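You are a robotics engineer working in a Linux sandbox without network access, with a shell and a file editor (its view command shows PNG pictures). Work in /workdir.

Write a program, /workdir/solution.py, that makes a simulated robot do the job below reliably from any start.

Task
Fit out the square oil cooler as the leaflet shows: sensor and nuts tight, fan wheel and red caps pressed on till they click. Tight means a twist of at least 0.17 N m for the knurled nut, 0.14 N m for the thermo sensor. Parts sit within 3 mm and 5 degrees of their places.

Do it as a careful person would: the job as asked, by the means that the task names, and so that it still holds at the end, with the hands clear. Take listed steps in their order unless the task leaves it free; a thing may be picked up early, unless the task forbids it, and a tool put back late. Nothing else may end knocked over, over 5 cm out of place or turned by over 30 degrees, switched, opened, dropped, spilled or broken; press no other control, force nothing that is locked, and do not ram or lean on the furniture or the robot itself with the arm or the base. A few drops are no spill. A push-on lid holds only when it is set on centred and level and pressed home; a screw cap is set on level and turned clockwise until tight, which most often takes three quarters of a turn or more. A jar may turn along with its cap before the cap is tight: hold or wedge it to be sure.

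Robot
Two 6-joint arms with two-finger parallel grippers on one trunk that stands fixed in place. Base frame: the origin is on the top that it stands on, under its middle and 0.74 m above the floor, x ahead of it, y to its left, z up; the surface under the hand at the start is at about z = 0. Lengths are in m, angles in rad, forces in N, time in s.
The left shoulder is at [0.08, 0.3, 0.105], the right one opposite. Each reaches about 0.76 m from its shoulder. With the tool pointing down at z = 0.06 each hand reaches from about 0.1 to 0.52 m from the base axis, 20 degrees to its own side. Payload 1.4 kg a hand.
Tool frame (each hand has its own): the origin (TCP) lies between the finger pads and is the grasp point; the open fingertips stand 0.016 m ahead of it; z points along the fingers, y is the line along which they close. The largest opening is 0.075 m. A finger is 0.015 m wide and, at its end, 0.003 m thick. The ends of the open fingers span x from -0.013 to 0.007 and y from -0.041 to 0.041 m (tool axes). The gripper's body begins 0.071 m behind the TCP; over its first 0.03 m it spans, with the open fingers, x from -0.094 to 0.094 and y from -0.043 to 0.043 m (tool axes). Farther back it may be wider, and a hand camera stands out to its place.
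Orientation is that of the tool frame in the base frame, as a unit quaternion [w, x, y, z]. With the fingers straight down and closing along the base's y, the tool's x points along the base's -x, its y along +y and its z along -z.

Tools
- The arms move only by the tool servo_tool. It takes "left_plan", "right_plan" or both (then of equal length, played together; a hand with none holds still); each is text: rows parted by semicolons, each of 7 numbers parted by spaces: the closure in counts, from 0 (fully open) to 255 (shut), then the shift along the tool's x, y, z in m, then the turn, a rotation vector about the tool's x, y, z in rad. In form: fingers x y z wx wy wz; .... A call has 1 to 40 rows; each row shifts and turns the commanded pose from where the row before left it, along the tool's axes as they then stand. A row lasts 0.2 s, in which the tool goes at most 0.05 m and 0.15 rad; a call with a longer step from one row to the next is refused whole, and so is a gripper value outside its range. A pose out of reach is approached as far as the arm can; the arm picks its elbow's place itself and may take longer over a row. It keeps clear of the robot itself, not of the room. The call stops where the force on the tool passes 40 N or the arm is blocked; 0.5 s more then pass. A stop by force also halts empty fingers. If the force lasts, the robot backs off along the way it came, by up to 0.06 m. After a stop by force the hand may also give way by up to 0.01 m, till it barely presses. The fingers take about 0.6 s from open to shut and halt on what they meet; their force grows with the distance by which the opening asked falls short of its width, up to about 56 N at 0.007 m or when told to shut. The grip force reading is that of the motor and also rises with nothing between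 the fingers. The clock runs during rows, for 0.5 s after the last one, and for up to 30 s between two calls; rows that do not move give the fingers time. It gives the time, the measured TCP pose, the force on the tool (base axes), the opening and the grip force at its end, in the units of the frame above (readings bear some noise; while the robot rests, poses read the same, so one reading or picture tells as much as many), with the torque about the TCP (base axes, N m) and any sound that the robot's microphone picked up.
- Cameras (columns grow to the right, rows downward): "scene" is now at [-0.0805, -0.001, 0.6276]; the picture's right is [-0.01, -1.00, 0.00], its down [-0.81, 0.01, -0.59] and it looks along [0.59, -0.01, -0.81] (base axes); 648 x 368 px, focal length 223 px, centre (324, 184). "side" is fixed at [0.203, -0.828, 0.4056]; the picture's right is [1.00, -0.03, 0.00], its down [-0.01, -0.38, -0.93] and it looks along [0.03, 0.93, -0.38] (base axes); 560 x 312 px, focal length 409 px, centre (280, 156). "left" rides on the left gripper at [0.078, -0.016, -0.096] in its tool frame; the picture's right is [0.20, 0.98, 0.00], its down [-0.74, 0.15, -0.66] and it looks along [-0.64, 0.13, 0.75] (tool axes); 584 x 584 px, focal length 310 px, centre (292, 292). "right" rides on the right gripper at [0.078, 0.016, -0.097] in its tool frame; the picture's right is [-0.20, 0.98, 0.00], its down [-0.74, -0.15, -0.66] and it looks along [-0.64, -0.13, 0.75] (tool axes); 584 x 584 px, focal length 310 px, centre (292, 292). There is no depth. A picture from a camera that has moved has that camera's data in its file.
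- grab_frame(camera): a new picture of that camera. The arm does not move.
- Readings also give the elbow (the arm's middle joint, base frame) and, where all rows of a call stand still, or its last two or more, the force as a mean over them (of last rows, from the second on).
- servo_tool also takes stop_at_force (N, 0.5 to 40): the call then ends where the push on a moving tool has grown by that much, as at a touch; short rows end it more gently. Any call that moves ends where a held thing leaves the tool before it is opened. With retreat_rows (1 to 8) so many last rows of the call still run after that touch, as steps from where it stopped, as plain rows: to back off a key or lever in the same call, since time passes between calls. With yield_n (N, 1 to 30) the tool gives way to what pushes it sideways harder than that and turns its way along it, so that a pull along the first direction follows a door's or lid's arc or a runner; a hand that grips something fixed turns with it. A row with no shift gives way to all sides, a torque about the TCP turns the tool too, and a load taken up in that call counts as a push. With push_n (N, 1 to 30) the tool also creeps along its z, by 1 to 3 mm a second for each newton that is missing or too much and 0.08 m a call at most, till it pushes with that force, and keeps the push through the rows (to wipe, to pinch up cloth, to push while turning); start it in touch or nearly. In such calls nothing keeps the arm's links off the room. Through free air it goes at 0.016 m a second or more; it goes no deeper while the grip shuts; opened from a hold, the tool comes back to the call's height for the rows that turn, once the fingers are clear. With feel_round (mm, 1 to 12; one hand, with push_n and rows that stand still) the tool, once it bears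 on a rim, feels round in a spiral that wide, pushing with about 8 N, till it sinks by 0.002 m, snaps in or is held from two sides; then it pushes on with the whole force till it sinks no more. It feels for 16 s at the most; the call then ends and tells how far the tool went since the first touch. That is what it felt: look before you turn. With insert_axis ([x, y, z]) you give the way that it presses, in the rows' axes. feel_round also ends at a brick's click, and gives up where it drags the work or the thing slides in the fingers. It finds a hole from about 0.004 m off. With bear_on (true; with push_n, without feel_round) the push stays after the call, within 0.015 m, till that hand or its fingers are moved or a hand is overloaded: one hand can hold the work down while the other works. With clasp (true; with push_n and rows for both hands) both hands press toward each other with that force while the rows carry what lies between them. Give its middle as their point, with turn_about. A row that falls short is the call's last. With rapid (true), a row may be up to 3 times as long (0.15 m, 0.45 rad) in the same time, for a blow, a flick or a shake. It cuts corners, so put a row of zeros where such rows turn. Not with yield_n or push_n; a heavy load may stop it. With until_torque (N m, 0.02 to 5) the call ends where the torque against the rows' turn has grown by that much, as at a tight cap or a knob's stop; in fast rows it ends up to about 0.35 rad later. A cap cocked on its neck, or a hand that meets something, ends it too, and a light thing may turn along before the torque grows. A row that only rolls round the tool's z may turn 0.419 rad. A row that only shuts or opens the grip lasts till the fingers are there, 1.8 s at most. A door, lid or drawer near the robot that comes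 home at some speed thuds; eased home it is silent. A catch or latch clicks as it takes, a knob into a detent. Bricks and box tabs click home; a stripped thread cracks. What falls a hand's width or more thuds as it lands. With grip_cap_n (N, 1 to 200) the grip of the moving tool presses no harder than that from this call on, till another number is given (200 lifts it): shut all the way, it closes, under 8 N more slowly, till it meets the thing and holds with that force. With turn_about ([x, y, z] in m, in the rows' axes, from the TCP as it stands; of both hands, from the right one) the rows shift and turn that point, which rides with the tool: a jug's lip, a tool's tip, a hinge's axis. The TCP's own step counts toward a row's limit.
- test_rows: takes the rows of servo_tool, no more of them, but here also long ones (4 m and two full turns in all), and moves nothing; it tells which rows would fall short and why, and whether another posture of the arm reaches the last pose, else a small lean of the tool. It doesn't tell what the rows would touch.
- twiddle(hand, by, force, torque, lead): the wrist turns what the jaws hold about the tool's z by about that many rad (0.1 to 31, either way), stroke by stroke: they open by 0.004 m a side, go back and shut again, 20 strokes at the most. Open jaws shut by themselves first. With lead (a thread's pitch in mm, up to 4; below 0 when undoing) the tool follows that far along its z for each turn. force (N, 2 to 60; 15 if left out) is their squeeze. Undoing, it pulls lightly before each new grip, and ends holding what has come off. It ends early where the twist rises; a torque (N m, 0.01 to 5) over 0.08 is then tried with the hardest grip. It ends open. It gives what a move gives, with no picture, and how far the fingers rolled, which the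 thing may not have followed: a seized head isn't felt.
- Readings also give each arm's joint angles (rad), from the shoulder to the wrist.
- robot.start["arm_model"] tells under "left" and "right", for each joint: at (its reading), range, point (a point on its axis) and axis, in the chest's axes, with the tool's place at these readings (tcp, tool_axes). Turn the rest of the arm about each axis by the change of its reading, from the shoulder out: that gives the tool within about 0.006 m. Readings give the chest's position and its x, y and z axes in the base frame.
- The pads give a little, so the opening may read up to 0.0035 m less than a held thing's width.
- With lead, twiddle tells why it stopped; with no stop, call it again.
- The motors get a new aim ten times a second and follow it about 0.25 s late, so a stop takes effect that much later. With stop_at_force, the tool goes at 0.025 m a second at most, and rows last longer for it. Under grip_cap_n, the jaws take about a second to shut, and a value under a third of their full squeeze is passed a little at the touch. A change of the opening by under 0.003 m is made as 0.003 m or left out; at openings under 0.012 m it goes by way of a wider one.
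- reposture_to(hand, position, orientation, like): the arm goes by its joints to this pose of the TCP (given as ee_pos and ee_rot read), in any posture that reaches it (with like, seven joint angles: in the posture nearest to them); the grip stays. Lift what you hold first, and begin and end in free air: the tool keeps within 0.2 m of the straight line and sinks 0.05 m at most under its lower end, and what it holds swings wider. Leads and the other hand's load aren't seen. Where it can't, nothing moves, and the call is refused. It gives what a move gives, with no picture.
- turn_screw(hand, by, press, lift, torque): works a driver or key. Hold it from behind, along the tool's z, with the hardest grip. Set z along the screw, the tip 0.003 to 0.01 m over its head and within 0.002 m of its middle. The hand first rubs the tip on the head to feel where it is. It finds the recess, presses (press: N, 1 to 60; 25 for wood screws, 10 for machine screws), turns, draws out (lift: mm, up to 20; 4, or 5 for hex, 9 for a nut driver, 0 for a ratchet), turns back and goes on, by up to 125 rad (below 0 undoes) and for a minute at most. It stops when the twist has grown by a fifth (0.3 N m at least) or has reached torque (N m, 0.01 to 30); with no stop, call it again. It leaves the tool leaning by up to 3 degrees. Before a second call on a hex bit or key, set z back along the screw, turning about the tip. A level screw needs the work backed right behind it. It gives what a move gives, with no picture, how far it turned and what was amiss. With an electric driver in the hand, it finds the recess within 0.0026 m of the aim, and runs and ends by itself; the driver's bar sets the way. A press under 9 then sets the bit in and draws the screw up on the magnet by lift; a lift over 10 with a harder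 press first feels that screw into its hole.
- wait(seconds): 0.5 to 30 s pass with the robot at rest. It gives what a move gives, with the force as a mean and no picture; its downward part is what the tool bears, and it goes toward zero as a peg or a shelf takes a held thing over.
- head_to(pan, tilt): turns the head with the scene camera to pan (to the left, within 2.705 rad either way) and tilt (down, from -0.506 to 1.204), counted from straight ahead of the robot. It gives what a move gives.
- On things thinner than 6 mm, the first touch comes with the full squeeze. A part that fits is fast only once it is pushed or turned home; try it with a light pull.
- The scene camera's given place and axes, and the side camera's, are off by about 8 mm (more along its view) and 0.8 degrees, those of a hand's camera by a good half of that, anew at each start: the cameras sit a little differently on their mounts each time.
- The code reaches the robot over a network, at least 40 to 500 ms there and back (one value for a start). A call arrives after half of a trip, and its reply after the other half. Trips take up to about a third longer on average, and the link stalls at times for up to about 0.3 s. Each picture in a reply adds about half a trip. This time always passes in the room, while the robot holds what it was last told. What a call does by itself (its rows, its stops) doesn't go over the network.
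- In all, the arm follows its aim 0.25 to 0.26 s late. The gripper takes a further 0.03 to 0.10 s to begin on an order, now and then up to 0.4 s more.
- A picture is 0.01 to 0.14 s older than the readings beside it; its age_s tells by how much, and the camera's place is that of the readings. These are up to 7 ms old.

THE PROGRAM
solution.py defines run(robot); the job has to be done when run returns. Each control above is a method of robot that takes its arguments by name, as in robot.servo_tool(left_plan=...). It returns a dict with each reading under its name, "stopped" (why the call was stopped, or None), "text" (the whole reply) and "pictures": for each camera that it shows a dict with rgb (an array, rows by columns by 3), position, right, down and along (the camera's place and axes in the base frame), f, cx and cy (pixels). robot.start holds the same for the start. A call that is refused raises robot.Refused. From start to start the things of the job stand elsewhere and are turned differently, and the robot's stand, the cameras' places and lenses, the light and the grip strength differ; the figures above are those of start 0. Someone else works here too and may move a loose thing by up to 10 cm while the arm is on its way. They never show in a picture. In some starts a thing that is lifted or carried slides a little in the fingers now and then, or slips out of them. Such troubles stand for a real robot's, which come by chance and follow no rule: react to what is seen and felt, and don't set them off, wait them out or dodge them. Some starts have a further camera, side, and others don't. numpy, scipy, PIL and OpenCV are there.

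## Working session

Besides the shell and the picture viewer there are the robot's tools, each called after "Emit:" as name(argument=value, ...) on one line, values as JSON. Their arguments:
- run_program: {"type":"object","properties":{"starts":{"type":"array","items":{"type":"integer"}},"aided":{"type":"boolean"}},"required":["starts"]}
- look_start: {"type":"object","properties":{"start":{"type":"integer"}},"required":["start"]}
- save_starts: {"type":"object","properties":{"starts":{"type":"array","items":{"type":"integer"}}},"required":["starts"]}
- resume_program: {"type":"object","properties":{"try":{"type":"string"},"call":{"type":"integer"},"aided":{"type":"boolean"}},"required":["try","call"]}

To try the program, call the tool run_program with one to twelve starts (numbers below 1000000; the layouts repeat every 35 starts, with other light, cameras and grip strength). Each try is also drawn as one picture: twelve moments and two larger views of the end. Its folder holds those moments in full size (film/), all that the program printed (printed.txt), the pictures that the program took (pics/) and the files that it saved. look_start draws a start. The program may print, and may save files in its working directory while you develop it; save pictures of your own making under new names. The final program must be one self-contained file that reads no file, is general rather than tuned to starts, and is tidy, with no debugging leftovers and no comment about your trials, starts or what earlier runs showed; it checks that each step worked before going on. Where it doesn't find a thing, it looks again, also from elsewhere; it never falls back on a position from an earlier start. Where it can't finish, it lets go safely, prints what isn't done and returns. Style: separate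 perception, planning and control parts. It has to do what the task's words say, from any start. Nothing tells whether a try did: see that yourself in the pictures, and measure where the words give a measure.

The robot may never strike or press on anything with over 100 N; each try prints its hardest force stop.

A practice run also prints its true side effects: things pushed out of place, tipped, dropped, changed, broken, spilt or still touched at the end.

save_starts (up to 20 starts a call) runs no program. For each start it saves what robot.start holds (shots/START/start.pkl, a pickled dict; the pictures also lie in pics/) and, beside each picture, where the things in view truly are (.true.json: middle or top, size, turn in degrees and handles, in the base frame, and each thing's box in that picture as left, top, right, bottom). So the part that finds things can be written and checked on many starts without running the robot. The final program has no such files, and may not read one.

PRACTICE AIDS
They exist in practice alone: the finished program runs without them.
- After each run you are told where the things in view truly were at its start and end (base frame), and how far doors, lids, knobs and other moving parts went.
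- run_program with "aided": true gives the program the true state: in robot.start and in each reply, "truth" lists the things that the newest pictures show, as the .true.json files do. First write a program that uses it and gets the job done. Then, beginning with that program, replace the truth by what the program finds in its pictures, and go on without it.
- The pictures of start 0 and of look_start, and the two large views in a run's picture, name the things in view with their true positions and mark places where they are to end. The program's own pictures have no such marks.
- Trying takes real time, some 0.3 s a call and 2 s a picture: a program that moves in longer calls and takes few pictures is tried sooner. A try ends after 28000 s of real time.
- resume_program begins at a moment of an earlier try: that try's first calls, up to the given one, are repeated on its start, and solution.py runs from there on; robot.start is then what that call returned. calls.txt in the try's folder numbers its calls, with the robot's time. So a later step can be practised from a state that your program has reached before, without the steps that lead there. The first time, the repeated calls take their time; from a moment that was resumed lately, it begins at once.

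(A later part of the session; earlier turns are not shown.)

```bash
cd /workdir && cat src/f_scene.py src/g_finder.py src/h_space.py
```

```text
class View:
    """A picture with its camera. It holds until the camera, or what it shows, moves."""
    ENOUGH, PLENTY = 0.5, 0.68      # shares of an outline that lie on edges

    def __init__(self, scene, camera, picture):
        self.scene, self.camera, self.picture = scene, camera, picture

    def robot_covers(self):
        covers, back = [], inverse(self.camera.frame())
        for hand in self.scene.hands.values():
            if hand.camera is self.camera:
                covers.append((gripper_blocks(hand.width), back @ hand.frame()))
            else:
                covers.append(([Balls(*robot_balls(hand.side, hand.frames, hand.width))], back))
        return covers

    def covers(self, thing, guess):
        """The solids that may stand between the camera and a thing."""
        def cone(kind, frame):
            middle = apply(frame, UP * kind.height / 2)
            size = np.hypot(kind.radius, kind.height / 2) / norm(middle)
            return unit(middle), np.arcsin(size) if size < 1 else np.pi

        covers, (way, width) = self.robot_covers(), cone(thing.kind, guess)
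        for other in self.scene.known():
            frame = other.frame(self.camera)
            other_way, other_width = cone(other.kind, frame)
            if other is not thing and way @ other_way > np.cos(min(np.pi, width + other_width)):
                covers.append((other.kind.solids, frame))
        return covers

    def share(self, thing):
        guess = thing.frame(self.camera)
        return Outline(self.picture, thing.kind.solids, guess, self.covers(thing, guess)).share

    def match(self, thing, doubt):
        guess = thing.frame(self.camera)
        doubt = doubt + spread(*[0.7 * MM] * 3, *[0.2 * DEG] * 3)
        covers = self.covers(thing, guess)
        fit = fit_outline(self.picture, thing.kind.solids, guess, doubt, covers)
        if thing.kind is COOLER and fit.support > self.ENOUGH:
            marks = [Outline(self.picture, cooler_marks(), fit.frame @ turned(2, yaw), covers) for yaw in (0, np.pi)]
            if min(map(len, marks)) > 40 and marks[1].support() > max(marks[0].support() + 0.1, 0.4):
                fit.support = 0.4
        return fit

    def accept(self, link, fit, size, roughness):
        """Learns from a fit, allowing for the faults of an outline of that size."""
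        eye, size = inverse(fit.frame)[:3, 3], size * np.sqrt(fit.share)
        faults = spread(1, 1, 1, *[1.3 / size] * 3)
        faults[:3, :3] += np.outer(eye, eye) / size ** 2
        damping = np.linalg.inv(np.eye(6) + fit.information @ faults * roughness ** 2)
        link.belief.learn(link, self.camera, damping @ fit.information, damping @ fit.pull)

    def locate(self, thing, leeway=None):
        """Whether the thing is where it is believed to be, or within a leeway. Refines the belief."""
        if leeway is None:
            leeway = thing.drift(5 * MM, 4 * DEG * bool(thing.kind.folds))
        doubt = 1.5 * thing.doubt(self.camera)
        fit, moved = self.match(thing, doubt), False
        if fit.share and (fit.support < self.PLENTY or fit.surprise > 4):
            other = self.match(thing, doubt + leeway)
            if other.merit > fit.merit + 0.03 / np.sqrt(fit.share) or fit.surprise > 4:
                fit, moved = other, True
        found = fit.support > self.ENOUGH and fit.share > 0.05 + 0.1 * moved and fit.surprise < 5
        if found:
            thing.loosen(leeway * moved)
            self.accept(thing, fit, thing.kind.radius, thing.kind.roughness)
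        return found

    def review(self, reach, skip=()):
        """Locates the things on the bench that are in plain view, and forgets those that are gone."""
        for thing in self.scene.known():
            away = norm(thing.frame(self.camera)[:3, 3])
            if thing.parent is self.scene.base and thing not in skip and away < min(reach, 50 * thing.kind.radius):
                share = self.share(thing)
                if share > 0.3 and not self.locate(thing) and share > 0.6 and thing.kind in PARTS + CLUTTER:
                    thing.known = False


class Scene:
    def __init__(self, robot):
        self.robot, self.base = robot, Base()
        self.hands = {side: Hand(side, self.base, robot.start) for side in BASES}
        self.head = Link(self.base, np.eye(4), np.zeros((6, 6)))
        self.head_camera = Link(self.head, np.eye(4), spread(*mm(6, 6, 10), *[0.6 * DEG] * 3))
        self.things = [Thing(kind, self.base) for kind in KINDS for _ in range(kind.count)]
        self.bench, self.cooler = self.all(BENCH) + self.all(COOLER)
        self.pictures = {name: Picture(robot.start["pictures"][name]) for name in ("scene", *BASES)}
        for hand in self.hands.values():
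            self.calibrate(hand)

    def all(self, kind):
        return [thing for thing in self.things if thing.kind is kind]

    def known(self):
        return [thing for thing in self.things if thing.known]

    def note(self, reply):
        for hand in self.hands.values():
            hand.note(reply)

    def view(self, name):
        if name in self.hands:
            return View(self, self.hands[name].camera, self.pictures[name])
        self.head.local = self.pictures[name].read_pose
        return View(self, self.head_camera, self.pictures[name])

    def look(self, name):
        self.pictures[name] = Picture(self.robot.grab_frame(camera=name)["pictures"][name])
        return self.view(name)

    def calibrate(self, hand):
        """Learns how a hand's camera sits from how it sees the open fingers."""
        view, fingers = self.view(hand.side), hand.fingers
        fit = fit_outline(view.picture, finger_outline(hand.width), fingers.frame(hand.camera),
                          fingers.doubt(hand.camera))
        if fit.support > 0.7:
            view.accept(fingers, fit, 40 * MM, 0.15 * MM)

    def clearance(self, spots, without=()):
        """How far spots on the bench are from the nearest thing that stands on it."""
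        return np.min([bulk.distance(spots) for bulk in ROBOT_STANDS]
                      + [thing.distance(spots) for thing in self.known()
                         if thing.parent is self.base and thing not in without], 0)

    def free_spots(self, step, room, without=()):
        middle, half = BENCH_TOP.middle, BENCH_TOP.half - room
        grid = np.mgrid[-half[0]:half[0]:step, -half[1]:half[1]:step, :1].reshape(3, -1).T
        spots = apply(self.bench.frame(), grid + middle) * (1, 1, 0)
        return spots[self.clearance(spots, without) > room]


# ======================================================================================
# Perception: finding things by their colours
# ======================================================================================

def ring(radius, z, count=8):
    return mm(*wreath(count, radius, z, 0))[:, :3]


def oblong(x, y, z):
    return mm(*[(x * i, y * j, z) for i in (-1, -0.5, 0, 0.5, 1) for j in (-1, 0, 1) if j or abs(i) == 1])


# For each kind its tint, points that have the tint, and points round it that have not.
LOOKS = {
    COOLER: ("grey", [oblong(122, 68, 44), oblong(60, 25, 44)], oblong(165, 110, 25)),
    SHROUD: ("black", [ring(68, 30, 12), ring(18, 6, 4), ring(102, 50, 4), ring(102, 10, 4), ring(95, 30, 4)],
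             apply(turned(2, 45 * DEG), np.vstack([ring(105, 30, 4), ring(120, 30, 4)]))),
    GUARD: ("black", [ring(13, 12)], ring(38, 8, 12)),
    TRAY: ("red", [oblong(45, 38, 15)], oblong(85, 78, 15)),
    WHEEL: ("orange", [ring(14, 20, 6), ring(42, 8, 12)], ring(80, 8, 12)),
    MOTOR: ("steel", [ring(9, 26, 4), ring(19, 26)], ring(42, 16, 10)),
    INSULATOR: ("black", [ring(9, 6, 5), ring(5, 26, 5)], ring(36, 16, 10)),
    SENSOR: ("brass", [ring(9, 13)], ring(27, 12, 10)),
    CAP: ("red", [ring(9, 11)], ring(25, 8, 10)),
    NUT: ("brass", [ring(8, 12)], ring(23, 10, 10)),
    SPACER: ("black", [ring(6.5, 8)], ring(19, 6, 10)),
}


def ramp(value, start, end):
    return np.clip((value - start) / (end - start), 0, 1)


class Finder:
    """Looks in one view for the things whose places are not known."""

    def __init__(self, view):
        self.view, self.scene, self.picture = view, view.scene, view.picture
        self.back = inverse(view.camera.frame())
        mask = self.open_pixels()
        self.mask, self.tints = mask.astype(np.float32), self.tint_maps(mask)

    def pixels(self, points):
        return self.picture.project(apply(self.back, points))

    def open_pixels(self):
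        """A mask of where the bench top is not hidden by anything known."""
        size, cell = self.picture.size, 6
        grid = np.stack(np.meshgrid(*[np.arange(cell / 2, length, cell) for length in size]), -1)
        rays, eye = self.picture.rays(grid.reshape(-1, 2)), inverse(self.back)
        points = rays * ((eye[2, 3] - 10 * MM) / np.maximum(-rays @ eye[2, :3], 0.1))[:, None]
        covers = self.view.robot_covers() + [(thing.kind.solids, self.back @ thing.frame())
                                             for thing in self.scene.known() if thing.kind is not GUARD]
        on_bench = BENCH_TOP.distance(apply(inverse(self.back @ self.scene.bench.frame()), points)) < 20 * MM
        mask = (on_bench & ~hidden(covers, points, np.zeros(3))).reshape(grid.shape[:2])
        return cv2.resize(mask.astype(np.float32), tuple(size)) > 0.9

    def tint_maps(self, mask):
        """How much each pixel has each tint, judged against the bench top's colour."""
        shade = np.log(self.picture.smooth + 6)
        bench = (shade[mask] if mask.sum() > 1000 else shade.reshape(-1, 3))[::7]
        shade = shade - np.median(bench[bench.mean(1) >= np.median(bench.mean(1))], 0)
        light, red, yellow = shade.mean(2), shade[..., 0] - shade[..., 1], shade[..., 1] - shade[..., 2]
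        black = ramp(light, -0.5, -0.85) * ramp(yellow, 0.25, 0.1) * ramp(red, 0.25, 0.12)
        tints = {"red": ramp(red, 0.45, 0.85) * ramp(yellow, 0.55, 0.25),
                 "orange": ramp(red, 0.35, 0.55) * ramp(yellow, 0.4, 0.7),
                 "brass": ramp(yellow, 0.12, 0.33) * ramp(red, 0.5, 0.35),
                 "steel": ramp(red + yellow, -0.05, -0.15), "black": black,
                 "grey": np.maximum(black, ramp(red + yellow, -0.04, -0.11))}
        return {name: (tint * mask).astype(np.float32) for name, tint in tints.items()}

    def proposals(self, kind):
        """Likely poses of a kind of thing, as pairs of score and pose."""
        tint, inner, outer = LOOKS[kind]
        spots = self.scene.free_spots(3 * MM + kind.radius / 15, min(kind.radius / 3, 20 * MM))
        spots = spots[self.picture.contains(self.pixels(spots)) & (norm(apply(self.back, spots)) < 50 * kind.radius)]
        if not len(spots):
            return []

        seen, layers = apply(self.back, spots[:32000]).astype(np.float32), np.dstack([self.tints[tint], self.mask])

        def mean(points, least):
            pixels = self.picture.project(seen[:, None] + (points @ self.back[:3, :3].T).astype(np.float32))
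            tinted, shown = cv2.remap(layers, pixels.astype(np.float32), None, cv2.INTER_LINEAR).mean(1).T
            return tinted / np.maximum(shown, least)

        turns = turned(2, np.arange(0, {1: 180, 2: 180, 4: 90}.get(kind.folds, 1), 11.25) * DEG)
        turns = turns[:1] if kind is GUARD else turns
        table = np.array([mean(apply(turn, np.vstack(inner)), 0.65) - mean(apply(turn, outer), 0.3) for turn in turns])
        scores, out = table.max(0), []
        while len(out) < kind.count + 2 + 3 * (kind.radius < 20 * MM) and scores.max() > 0.45:
            best = scores.argmax()
            near = norm(spots[:len(scores)] - spots[best]) < 1.6 * kind.radius
            middle = spots[:len(scores)][near & (scores > scores[best] - 0.03)].mean(0)
            out.append((scores[best], pose(middle) @ turns[table[:, best].argmax()]))
            scores[near] = 0
        return out

    def trial(self, thing, frame):
        """Fits a thing that is seen in a direction, however unsure the camera's own pose is."""
        kind, camera = thing.kind, self.view.camera
        turn = {0: 0.01, 1: 8, 2: 30, 4: 10}.get(kind.folds, 15) * DEG
        Link.put(thing, self.scene.base, frame, flat_spread(50 * MM, turn))
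        sight = unit(inverse(thing.frame(camera))[:3, 3])
        across = block_diag(np.eye(3) - np.outer(sight, sight), np.zeros((3, 3))) / (3 * MM + kind.radius / 18) ** 2
        return self.view.match(thing, np.linalg.inv(np.linalg.inv(thing.doubt(camera)) + across))

    def best_trial(self, thing, frame):
        """Also tries the turns that the colours cannot tell apart."""
        fits = [self.trial(thing, frame)]
        if fits[0].support > 0.3:
            fits += [self.trial(thing, frame @ turned(2, yaw * DEG))
                     for yaw in {COOLER: (180,), GUARD: (30, 60), SENSOR: (30,)}.get(thing.kind, ())]
        return max(fits, key=lambda fit: fit.merit)

    def unknown(self, kind):
        return next((thing for thing in self.scene.all(kind) if not thing.known), None)

    def discover(self, kinds):
        """Fits all proposals; where two kinds claim one place, the better fit has it."""
        claims = []
        for kind in filter(self.unknown, kinds):
            for score, frame in self.proposals(kind):
                fit = self.best_trial(self.unknown(kind), frame)
                if fit.share > 0.4 and fit.support > 0.52 + 0.2 * (1 - fit.share) + 0.15 * (1 - score):
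                    claims.append((fit.merit + 0.2 * score, kind, fit.frame))
        for _, kind, seen in sorted(claims, key=lambda claim: -claim[0]):
            eye, thing = self.view.camera.frame(), self.unknown(kind)
            ray = eye[:3, :3] @ seen[:3, 3]
            place = eye[:3, 3] - ray * eye[2, 3] / ray[2]
            if thing and self.scene.clearance(place) > min(kind.radius / 2, 20 * MM):
                fit = self.trial(thing, upright(*place, yaw_of(eye @ seen)))
                if fit.support > View.ENOUGH:
                    self.view.accept(thing, fit, kind.radius, kind.roughness)
                    thing.known = True


def discover(view):
    """Finds what it can of the things that are not known, the large ones first."""
    for large in (True, False):
        kinds = {thing.kind for thing in view.scene.things if not thing.known}
        kinds = [kind for kind in LOOKS if kind in kinds and (kind.radius > 50 * MM) == large]
        if set(kinds) & set(PARTS):
            Finder(view).discover(kinds)


def find_room(view):
    """Whether the bench and its leaflets are known, after this view from the head."""
    scene, bench = view.scene, view.scene.bench

    def find(thing, frames, doubt):
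        fits = []
        for frame in frames:
            Link.put(thing, scene.base, frame, doubt)
            fits.append(view.match(thing, thing.doubt(view.camera)))
        best = int(np.argmax([fit.merit * (fit.share > 0.3) for fit in fits]))
        if fits[best].support > 0.62 and fits[best].share > 0.3:
            thing.put(scene.base, frames[best], doubt)
            view.accept(thing, fits[best], thing.kind.radius, thing.kind.roughness)

    if not bench.known:
        find(bench, [upright(0, y) for y in np.arange(0.3, 1.2, 0.1)], flat_spread(40 * MM, 0.5 * DEG))
    for leaflet, sides in zip(scene.all(LEAFLET), ((-0.35, -0.5, -0.65), (-0.95, -1.1, -1.25))):
        if bench.known and not leaflet.known:
            find(leaflet, [bench.frame() @ upright(0.52, y) for y in sides], flat_spread(45 * MM, 1.5 * DEG))
    return all(thing.known for thing in scene.all(LEAFLET))


# ======================================================================================
# Planning: free room and ways through it
# ======================================================================================

PARKED = np.array([0.0, -0.4, 0.0, 1.35, 0.0, 0.0])     # where an arm waits while the other one works
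LIFT = np.array([0, -1, 0, 0, 0, 0])


class Setback(Exception):
    """A step that did not work out."""


def line_of(start, goal, step):
    count = int(np.ceil(np.abs(goal - start).max() / step + 1e-9))
    return np.linspace(start, goal, count + 1)[1:]


class Space:
    """The room that one arm has, at a given opening of its fingers."""

    def __init__(self, scene, hand, width=None, without=(), loaded=True):
        self.hand, self.width = hand, hand.width if width is None else width
        things = [thing for thing in scene.known() if thing not in without]
        self.floor = 0.0 if scene.cooler.known else 0.09
        self.load = [np.c_[apply(thing.local, thing.kind.balls[:, :3]), thing.kind.balls[:, 3]]
                     for thing in things if thing.parent is hand and loaded]
        bulks = [(np.eye(4), bulk) for bulk in ROBOT_STANDS]
        bulks += [(frame, bulk) for thing in things if thing.parent is not hand
                  for frame in [thing.frame()] for bulk in thing.kind.bulks]
        self.backs = np.array([inverse(frame @ pose(bulk.middle))[:3] for frame, bulk in bulks], np.float32)
        self.halves = np.array([bulk.half for _, bulk in bulks], np.float32)
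        self.roundings = np.array([bulk.rounding for _, bulk in bulks], np.float32)
        other, = (other for other in scene.hands.values() if other is not hand)
        self.other = robot_balls(other.side, other.frames_at(PARKED), other.width)

    def gaps(self, postures):
        """For each posture its distance from the table, the two arms, and each obstacle."""
        centres, radii = robot_balls(self.hand.side, self.hand.frames_at(postures), self.width, self.load)

        def to_balls(first, others, sizes):
            squares = (norm(centres[:, first:, None]) ** 2 + norm(others)[..., None, :] ** 2
                       - 2 * centres[:, first:] @ np.swapaxes(others, -1, -2))
            return (np.sqrt(np.abs(squares)) - sizes - radii[first:, None]).min((1, 2))

        x, y, z = (np.maximum(np.abs(centres.astype(np.float32) @ self.backs[:, i, :3].T + self.backs[:, i, 3])
                              - self.halves[:, i], 0) for i in range(3))
        beside = np.maximum(np.sqrt(x * x + y * y) - self.roundings, 0)
        return np.c_[(centres[..., 2] - radii)[:, 4:].min(1) - self.floor, to_balls(0, *self.other) - 20 * MM,
                     to_balls(12, centres[:, :4], radii[:4] - 10 * MM),
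                     (np.sqrt(beside * beside + z * z) - radii[:, None].astype(np.float32))[:, 1:].min(1)]

    def route(self, start, goal):
        """Postures to pass on a way that keeps well clear, as far as its two ends allow."""
        ends = np.array([start, goal])
        end_gaps, end_places = self.gaps(ends), self.hand.tool_at(ends)[:, :3, 3]
        margins = np.r_[75, np.full(end_gaps.shape[1] - 1, 20)] * MM

        def clear(postures):
            away = norm(self.hand.tool_at(postures)[:, None, :3, 3] - end_places)
            needs = (end_gaps - 1.5 * MM + 0.2 * np.maximum(away - 10 * MM, 0)[..., None]).min(1)
            return (self.gaps(postures) > np.minimum(needs, margins)).all(1)

        chance = np.random.default_rng(0)
        stops = np.array([end + LIFT * angle for end in ends for angle in (0.08, 0.18, 0.3, 0.45)])
        for count in (0, 60, 250):
            extra = (start + chance.uniform(-0.2, 1.2, (count, 1)).clip(0, 1) * (goal - start)
                     + chance.uniform(0, 1, (count, 1)) * chance.normal(0.5 * LIFT, 0.35, (count, 6)))
            nodes = np.vstack([stops, extra]).clip(LOWEST + 0.12, HIGHEST - 0.08)
            nodes = np.vstack([ends, nodes[clear(nodes)]])
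            lengths = norm((nodes[:, None] - nodes) * (1, 1, 1, 0.7, 0.5, 0.3)) + 0.03
            checked = set()
            for _ in range(150):
                before = dijkstra(lengths, indices=1, return_predecessors=True)[1]
                if before[0] < 0:
                    break
                way = [0]
                while way[-1] != 1:
                    way.append(before[way[-1]])
                for a, b in set(zip(way, way[1:])) - checked:
                    checked.add((a, b))
                    if not clear(line_of(nodes[a], nodes[b], 0.03)).all():
                        lengths[a, b] = lengths[b, a] = 0
                if lengths[way[:-1], way[1:]].all():
                    return nodes[way]
        raise Setback("no free way for the arm")
```

```bash
cd /workdir && cat src/i_grasps.py src/j_control.py
```

```text
# ======================================================================================
# Planning: grips, seats and views
# ======================================================================================

PINCH = mm(-1.5, 0, 11)     # the middle of the fingertips, in the tool's frame
HEADINGS = np.arange(36) * 10 * DEG
LEANS = np.arange(-175, 181, 5) * DEG
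HOVER = 20 * MM


def tool_over(point, heading, lean):
    """The tool with its fingertips at a point, leaning ahead from straight down."""
    return pose(point) @ turned(2, heading) @ turned(1, -lean) @ FINGERS_DOWN @ pose(-PINCH)


@dataclass
class Hold:
    """How a kind of part is held: at what height, how wide it is there (mm), and how hard (N)."""
    height: float
    width: float
    force: float
    play: float = 16.0

    def __post_init__(self):
        self.height, self.width, self.opening = mm(self.height, self.width, self.width + self.play)

    def point(self, lean):
        return UP * (self.height + 1.5 * MM * abs(np.sin(2 * lean)))


HOLDS = {SENSOR: Hold(14, 23.4, 30), CAP: Hold(9, 26, 28), SPACER: Hold(8, 20, 20), NUT: Hold(11, 24, 25),
         SHROUD: Hold(44, 4, 50, 21), MOTOR: Hold(19, 48, 40), WHEEL: Hold(20.5, 42, 50), GUARD: Hold(10.5, 37.2, 45)}


def grips(kind, lean):
    """The poses that the tool may take on a part, in the part's frame."""
    point = HOLDS[kind].point(lean)
    if kind is SHROUD:
        walls = (np.arange(4)[:, None] * 90 + (-12, 0, 12)).reshape(-1, 1) * DEG
        return (turned(2, walls) @ tool_over(point + mm(68.4, 0, 0), np.array([90, -90]) * DEG, lean)).reshape(-1, 4, 4)
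    return tool_over(point, HEADINGS[3::6] if kind is SENSOR else HEADINGS, lean)


def ease(space, tools, heights):
    """How well, from 0 to 1, the arm can take each pose of the tool at all these heights above it."""
    postures = space.hand.posture_for(np.array([raised(tools, height) for height in heights]))
    room = joint_room(postures).min(0) - 0.03
    out, able = np.zeros(room.shape), room > 0
    if able.any():
        gaps = space.gaps(postures[:, able].reshape(-1, 6))
        gaps[:, 0] = np.where(gaps[:, 0] > 1 * MM, 1, -1)
        gap = gaps.min(1).reshape(len(heights), -1).min(0)
        slant = np.arccos(-tools[able][:, 2, 2].clip(-1, 1))
        out[able] = (np.sqrt(ramp(gap, 2 * MM, 16 * MM)) * ramp(room[able], -0.05, 0.09)
                     * (1 - 0.12 * np.abs(postures[0][able][:, 5])) / (1 + (slant / 0.7) ** 2))
    return out


@dataclass(eq=False)
class Seat:
    """Where a part's foot ends up on its host, and how far above that (mm) it meets its guide
    and ceases to be led down."""
    kind: Kind
    host: object
    place: np.ndarray
    entry: float = 0.0
    stop: float = 0.0
    thing: Thing = None
    done: bool = False

    def __post_init__(self):
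        self.entry, self.stop = mm(self.entry, self.stop)

    def frame(self, turn=0.0):
        return self.host.frame() @ pose(self.place) @ turned(2, turn)

    def offset(self, thing):
        return inverse(self.frame()) @ thing.frame()

    @property
    def turns(self):
        return HEADINGS[::9] if self.kind.folds == 4 and self.entry else HEADINGS


def leaflet_seats(scene):
    """The seats in the leaflet's order; within a step, those nearer to the robot first."""
    cooler, (shroud,), (motor,) = scene.cooler, scene.all(SHROUD), scene.all(MOTOR)
    steps = [[Seat(SENSOR, cooler, mm(*SENSOR_BOSS, 47.4), 8, 4.4)],
             [Seat(CAP, cooler, mm(*port, 51.5), 12.5, 2.5) for port in PORTS],
             [Seat(SPACER, cooler, mm(*corner, 45), 93, 14) for corner in CORNERS],
             [Seat(SHROUD, cooler, mm(0, 0, 57), 81)],
             [Seat(MOTOR, shroud, mm(0, 0, 4), 10)],
             [Seat(WHEEL, motor, mm(0, 0, 28), 12, 2)],
             [Seat(GUARD, cooler, mm(0, 0, 117), 21)],
             [Seat(NUT, cooler, mm(*corner, 121), 17, 6) for corner in CORNERS]]
    return [seat for step in steps for seat in sorted(step, key=lambda seat: stretch(scene, seat))]


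def stretch(scene, item):
    """How far a thing or seat is from the arm that stands nearest to the cooler."""
    base = min(BASES.values(), key=lambda base: norm(scene.cooler.place - base))
    return norm((item.frame()[:3, 3] - base)[:2])


@dataclass
class Move:
    """A way to take a part and set it somewhere."""
    score: float = 0.0
    hand: Hand = None
    grip: np.ndarray = None
    seat: Seat = None
    turn: float = 0.0


def best_move(moves):
    return max(moves, key=lambda move: move.score, default=Move())


class MovePlanner:
    """Plans a part's next move: onto its seat, or else to a spot from where it can get there."""

    def __init__(self, scene, thing, seat):
        self.scene, self.thing, self.seat, self.hold = scene, thing, seat, HOLDS[thing.kind]
        self.clear = thing.kind.height - self.hold.height + 5 * MM

    def taking_ease(self, hand, tools):
        space = Space(self.scene, hand, self.hold.opening, [self.thing])
        return ease(space, tools, (0, self.clear, self.clear + HOVER))

    def takings(self, hand, frame):
        """The grips that a hand can take on the part if it lies so, and how well."""
        choice = np.array([grips(self.thing.kind, lean) for lean in LEANS])
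        tools, scores = frame @ choice, np.zeros(choice.shape[:2])
        level = (tools[..., 2, 2] < -0.65) & (np.abs(tools[..., 2, 1]) < 0.2)
        scores[level] = self.taking_ease(hand, tools[level])
        keep = scores > 0
        if self.thing.kind.folds != 4:
            keep &= scores == scores.max(1, keepdims=True)
        return choice[keep], scores[keep]

    def setting(self, hand, choice, scores, seat):
        if not len(choice):
            return Move()
        space = Space(self.scene, hand, self.hold.width + 10 * MM, [self.thing])
        table = ease(space, seat.frame(seat.turns) @ choice[:, None], (seat.stop, seat.entry + HOVER))
        table = np.sqrt(table * scores[:, None])
        grip, turn = np.unravel_index(table.argmax(), table.shape)
        return Move(table.max(), hand, choice[grip], seat, seat.turns[turn])

    def direct(self, frame):
        return best_move(self.setting(hand, *self.takings(hand, frame), self.seat) for hand in self.scene.hands.values())

    def spots(self, hand):
        """A few free spots on the bench, handy for this arm and for the one that fits the parts."""
        scene, radius = self.scene, self.thing.kind.radius
        spots = scene.free_spots(10 * MM, radius + 12 * MM, [self.thing])
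        fitter = min(BASES.values(), key=lambda base: norm(scene.cooler.place - base))
        merit = ramp(scene.clearance(spots, [self.thing]) - radius, -20 * MM, 60 * MM)
        for base in (fitter, BASES[hand.side]):
            away = norm((spots - base)[:, :2])
            merit *= ramp(away, 0.12, 0.25) * ramp(away, 0.7, 0.38)
        for _ in range(8):
            if merit.any():
                yield spots[merit.argmax()]
                merit[norm(spots - spots[merit.argmax()]) < 45 * MM] = 0

    def relay(self, hand, choice, scores):
        moves = []
        for spot in self.spots(hand) if len(choice) else ():
            move = self.setting(hand, choice, scores, Seat(self.thing.kind, self.scene.base, spot))
            if move.score:
                moves.append(replace(move, score=min(move.score, self.direct(pose(spot)).score + 0.01)))
                if moves[-1].score > 0.8 * move.score > 0.3:
                    break
        return best_move(moves)

    def plan(self, aside=False):
        thing = self.thing
        if isinstance(thing.parent, Hand):
            options, worth = [(thing.parent, inverse(thing.local)[None], np.ones(1))], 0.0
        else:
            options, worth = [(hand, *self.takings(hand, thing.frame())) for hand in self.scene.hands.values()], 0.4
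        move = Move() if aside else best_move(self.setting(*option, self.seat) for option in options)
        if move.score <= 0.8 * worth:
            other = best_move(self.relay(*option) for option in options)
            move = other if move.score <= worth * other.score else move
        if not move.score:
            raise Setback(f"there is no way to move the {thing.kind.name}")
        return move


@dataclass
class Swing:
    """The headings through which a hand can turn a screw part, and one to come and go at."""
    hand: Hand
    lean: float
    first: float
    last: float
    home: float


def plan_swing(scene, seat):
    hold, swings = HOLDS[seat.kind], []
    for hand, lean in itertools.product(scene.hands.values(), np.arange(0, 36, 5) * DEG):
        space = Space(scene, hand, hold.width + 10 * MM, [seat.thing])
        tools = seat.frame() @ tool_over(hold.point(lean), HEADINGS, lean)
        free = ease(space, tools, (0, seat.stop)) > 0.12
        coming = ease(space, tools, (seat.stop + seat.kind.height - hold.height + HOVER,))
        for start in np.flatnonzero(free & ~np.roll(free, 1)):
            run = start + np.arange(np.argmin(np.roll(free, -start)))
            home = run[coming[run % 36].argmax()]
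            if coming[home % 36] and len(run) > (7 if seat.kind.folds else 4):
                swings.append(Swing(hand, lean, *np.array([run[-1], start, home]) * 10 * DEG))
    if not swings:
        raise Setback(f"there is no room to turn the {seat.kind.name}")
    return max(swings, key=lambda swing: swing.first - swing.last - 1.5 * swing.lean)


class Search:
    """Chooses views of the spots where a thing may be, and keeps track of what has been seen."""

    def __init__(self, scene, chance, thing=None):
        self.scene, self.chance = scene, chance
        self.spots = scene.free_spots(28 * MM, 8 * MM) + UP * 8 * MM
        self.hope = ramp(np.min([norm(self.spots - base) for base in BASES.values()], 0), 0.9, 0.55)
        self.blur = norm(self.spots[:, None] - self.spots) <= (thing.kind.radius if thing else 0)
        if thing and thing.place.any():
            self.hope *= 0.01 + np.exp(-(norm((self.spots - thing.place)[:, :2]) / 0.11) ** 2)

    def sights(self, hand, tools):
        picture, fingers = self.scene.pictures[hand.side], gripper_blocks(hand.width)
        things = [(thing.kind.solids, thing.frame()) for thing in self.scene.known() if thing.kind.height > 50 * MM]
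        for tool in tools:
            camera = tool @ hand.camera.local
            points = apply(inverse(camera), self.spots)
            sight = (picture.contains(picture.project(points), 40) * ramp(norm(points), 0.52, 0.3)
                     * ~hidden(things + [(fingers, tool)], self.spots, camera[:3, 3]))
            yield (self.blur @ sight / self.blur.sum(1)) ** 2

    def next_view(self):
        views = []
        for hand in self.scene.hands.values():
            postures = self.chance.uniform((-1.7, -0.7, -0.8, 0.9, -0.4, -1.5), (1.7, 0.9, 0.6, 1.45, 0.4, 1.5), (600, 6))
            tools = hand.tool_at(postures)
            postures = postures[(np.abs(tools[:, 2, 3] - 0.21) < 0.045) & (tools[:, 2, 2] < -0.75)]
            postures = postures[Space(self.scene, hand).gaps(postures).min(1) > 35 * MM][:50]
            views += [(sight @ self.hope / (1 + 0.1 * norm(posture - hand.posture)), hand, posture)
                      for posture, sight in zip(postures, self.sights(hand, hand.tool_at(postures)))]
        if not views:
            raise Setback("there is no room to look about")
        return max(views, key=lambda view: view[0])[1:]

    def note_view(self, hand):
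        self.hope *= 1 - 0.9 * next(self.sights(hand, [hand.frame()]))


# ======================================================================================
# Control
# ======================================================================================

def between(start, goal, share):
    twist = to_twist(inverse(start) @ goal)
    return start @ from_twist(twist * share)


class Arm:
    """Moves one arm. Poses are true ones, postures are joint readings. Rows are queued, then played."""
    FRICTION = mm(4, 8, 8, 6.5, 5.5, 5.5)    # by how much a joint trails its command
    FULL_WIDTH = 75 * MM

    def __init__(self, robot, scene, side):
        self.robot, self.scene, self.side, self.hand = robot, scene, side, scene.hands[side]
        self.closure, self.rows = 0, []
        self.forget_aim()

    @property
    def load(self):
        return next((thing for thing in self.scene.things if thing.parent is self.hand), None)

    def forget_aim(self):
        self.aim, self.wanted, self.lead = self.hand.read_pose, self.hand.posture, np.zeros(6)

    def trim(self, gain):
        """In free air: takes what the arm is off its aim into the next commands."""
        self.aim = between(self.aim, tool_pose(self.side, self.hand.posture + self.lead), gain)

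    def lag(self):
        return self.hand.frame()[:3, 3] - self.hand.tool_at(self.wanted)[:3, 3]

    def queue_postures(self, postures, pace=1):
        for wanted in postures:
            self.lead = np.clip(self.lead + 2 * (wanted - self.wanted), -self.FRICTION, self.FRICTION)
            aim = tool_pose(self.side, np.clip(wanted + self.lead, LOWEST + 0.01, HIGHEST - 0.01))
            whole = to_twist(inverse(self.aim) @ aim) / pace
            count = int(max(norm(whole[:3]) / 0.048, norm(whole[3:]) / 0.145)) + 1
            aims = [between(self.aim, aim, share) for share in np.linspace(0, 1, count + 1)]
            self.rows += [(self.closure, to_twist(inverse(a) @ b)) for a, b in zip(aims, aims[1:])]
            self.aim, self.wanted = aim, wanted

    def queue_poses(self, tools, pace=1):
        self.queue_postures(self.posture_for(tools), pace)

    def queue_opening(self, width):
        self.closure = int(np.clip(round(255 * (1 - width / self.FULL_WIDTH)), 0, 255))
        self.rows.append((self.closure, np.zeros(6)))

    def play(self, **options):
        """Plays the queued rows. Returns the last reply, or raises where the load has slipped out."""
        rows, self.rows = self.rows, []
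        if any(norm(twist[:3]) > 0.049 or norm(twist[3:]) > 0.148 for _, twist in rows):
            options["rapid"] = True
        for first in range(0, len(rows), 40):
            plan = "; ".join(f"{closure} " + " ".join(f"{value:.6f}" for value in twist)
                             for closure, twist in rows[first:first + 40])
            reply = self.robot.servo_tool(**{f"{self.side}_plan": plan}, **options)
            self.scene.note(reply)
            if reply["stopped"] or "out of reach" in reply["text"]:
                self.forget_aim()
                break
        load = self.load
        if load and self.hand.width < 0.4 * HOLDS[load.kind].width:
            load.pass_to(self.scene.base)
            load.known = False
            raise Setback(f"the {load.kind.name} slipped out of the fingers")
        return reply

    def posture_for(self, tools):
        postures = self.hand.posture_for(np.array(tools))
        if np.min(joint_room(postures)) < -0.03:
            raise Setback("a pose is out of the arm's reach")
        return postures

    def travel(self, goal):
        """Goes to a posture by a free way, starting and ending gently."""
        width = max(self.hand.width, self.FULL_WIDTH * (1 - self.closure / 255))
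        way = Space(self.scene, self.hand, width).route(self.hand.posture, goal)
        self.trim(0.7)
        for start, end in zip(way, way[1:]):
            tools = self.hand.tool_at(np.linspace(start, end, 9))
            steps = np.array([to_twist(inverse(a) @ b) for a, b in zip(tools, tools[1:])])
            count = int(8 * max(norm(steps[:, :3]).max() / 0.031, norm(steps[:, 3:]).max() / 0.095)) + 2
            shares = np.arange(1, count + 1)[:, None] / count
            self.queue_postures(start + shares ** 2 * (3 - 2 * shares) * (end - start))
        self.play()
        if norm(self.hand.frame()[:3, 3] - self.hand.tool_at(goal)[:3, 3]) > 20 * MM:
            raise Setback("the arm was held up on its way")

    def glide(self, goal, step=8 * MM, gain=0.6):
        """Goes to a pose in a straight line, by about one step a row. In touch, give no gain."""
        start = self.hand.tool_at(self.wanted)
        twist = to_twist(inverse(start) @ goal)
        count = int(max(norm(twist[:3]), 0.1 * norm(twist[3:])) / step) + 1
        self.trim(gain)
        self.queue_poses([between(start, goal, (row + 1) / count) for row in range(count)])
        return self.play()

    def rise(self, height, gain):
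        self.glide(raised(self.hand.tool_at(self.wanted), height), 10 * MM, gain)

    def open(self, width):
        self.queue_opening(width)
        self.play()

    def shut(self, force):
        self.queue_opening(0)
        self.play(grip_cap_n=force)

    def withdraw(self):
        """Rises straight up, as far as it takes to be in free air."""
        if not self.load:
            self.open(max(self.hand.width, 36 * MM))
        heights = np.arange(12) * 10 * MM
        postures = self.hand.posture_for(np.array([raised(self.hand.frame(), height) for height in heights]))
        able = np.cumprod(joint_room(postures) > 0).sum()
        if able:
            height = heights[Space(self.scene, self.hand).gaps(postures[:able]).min(1).clip(max=15 * MM).argmax()]
            if height:
                self.glide(raised(self.hand.frame(), height), 10 * MM, 0)
```

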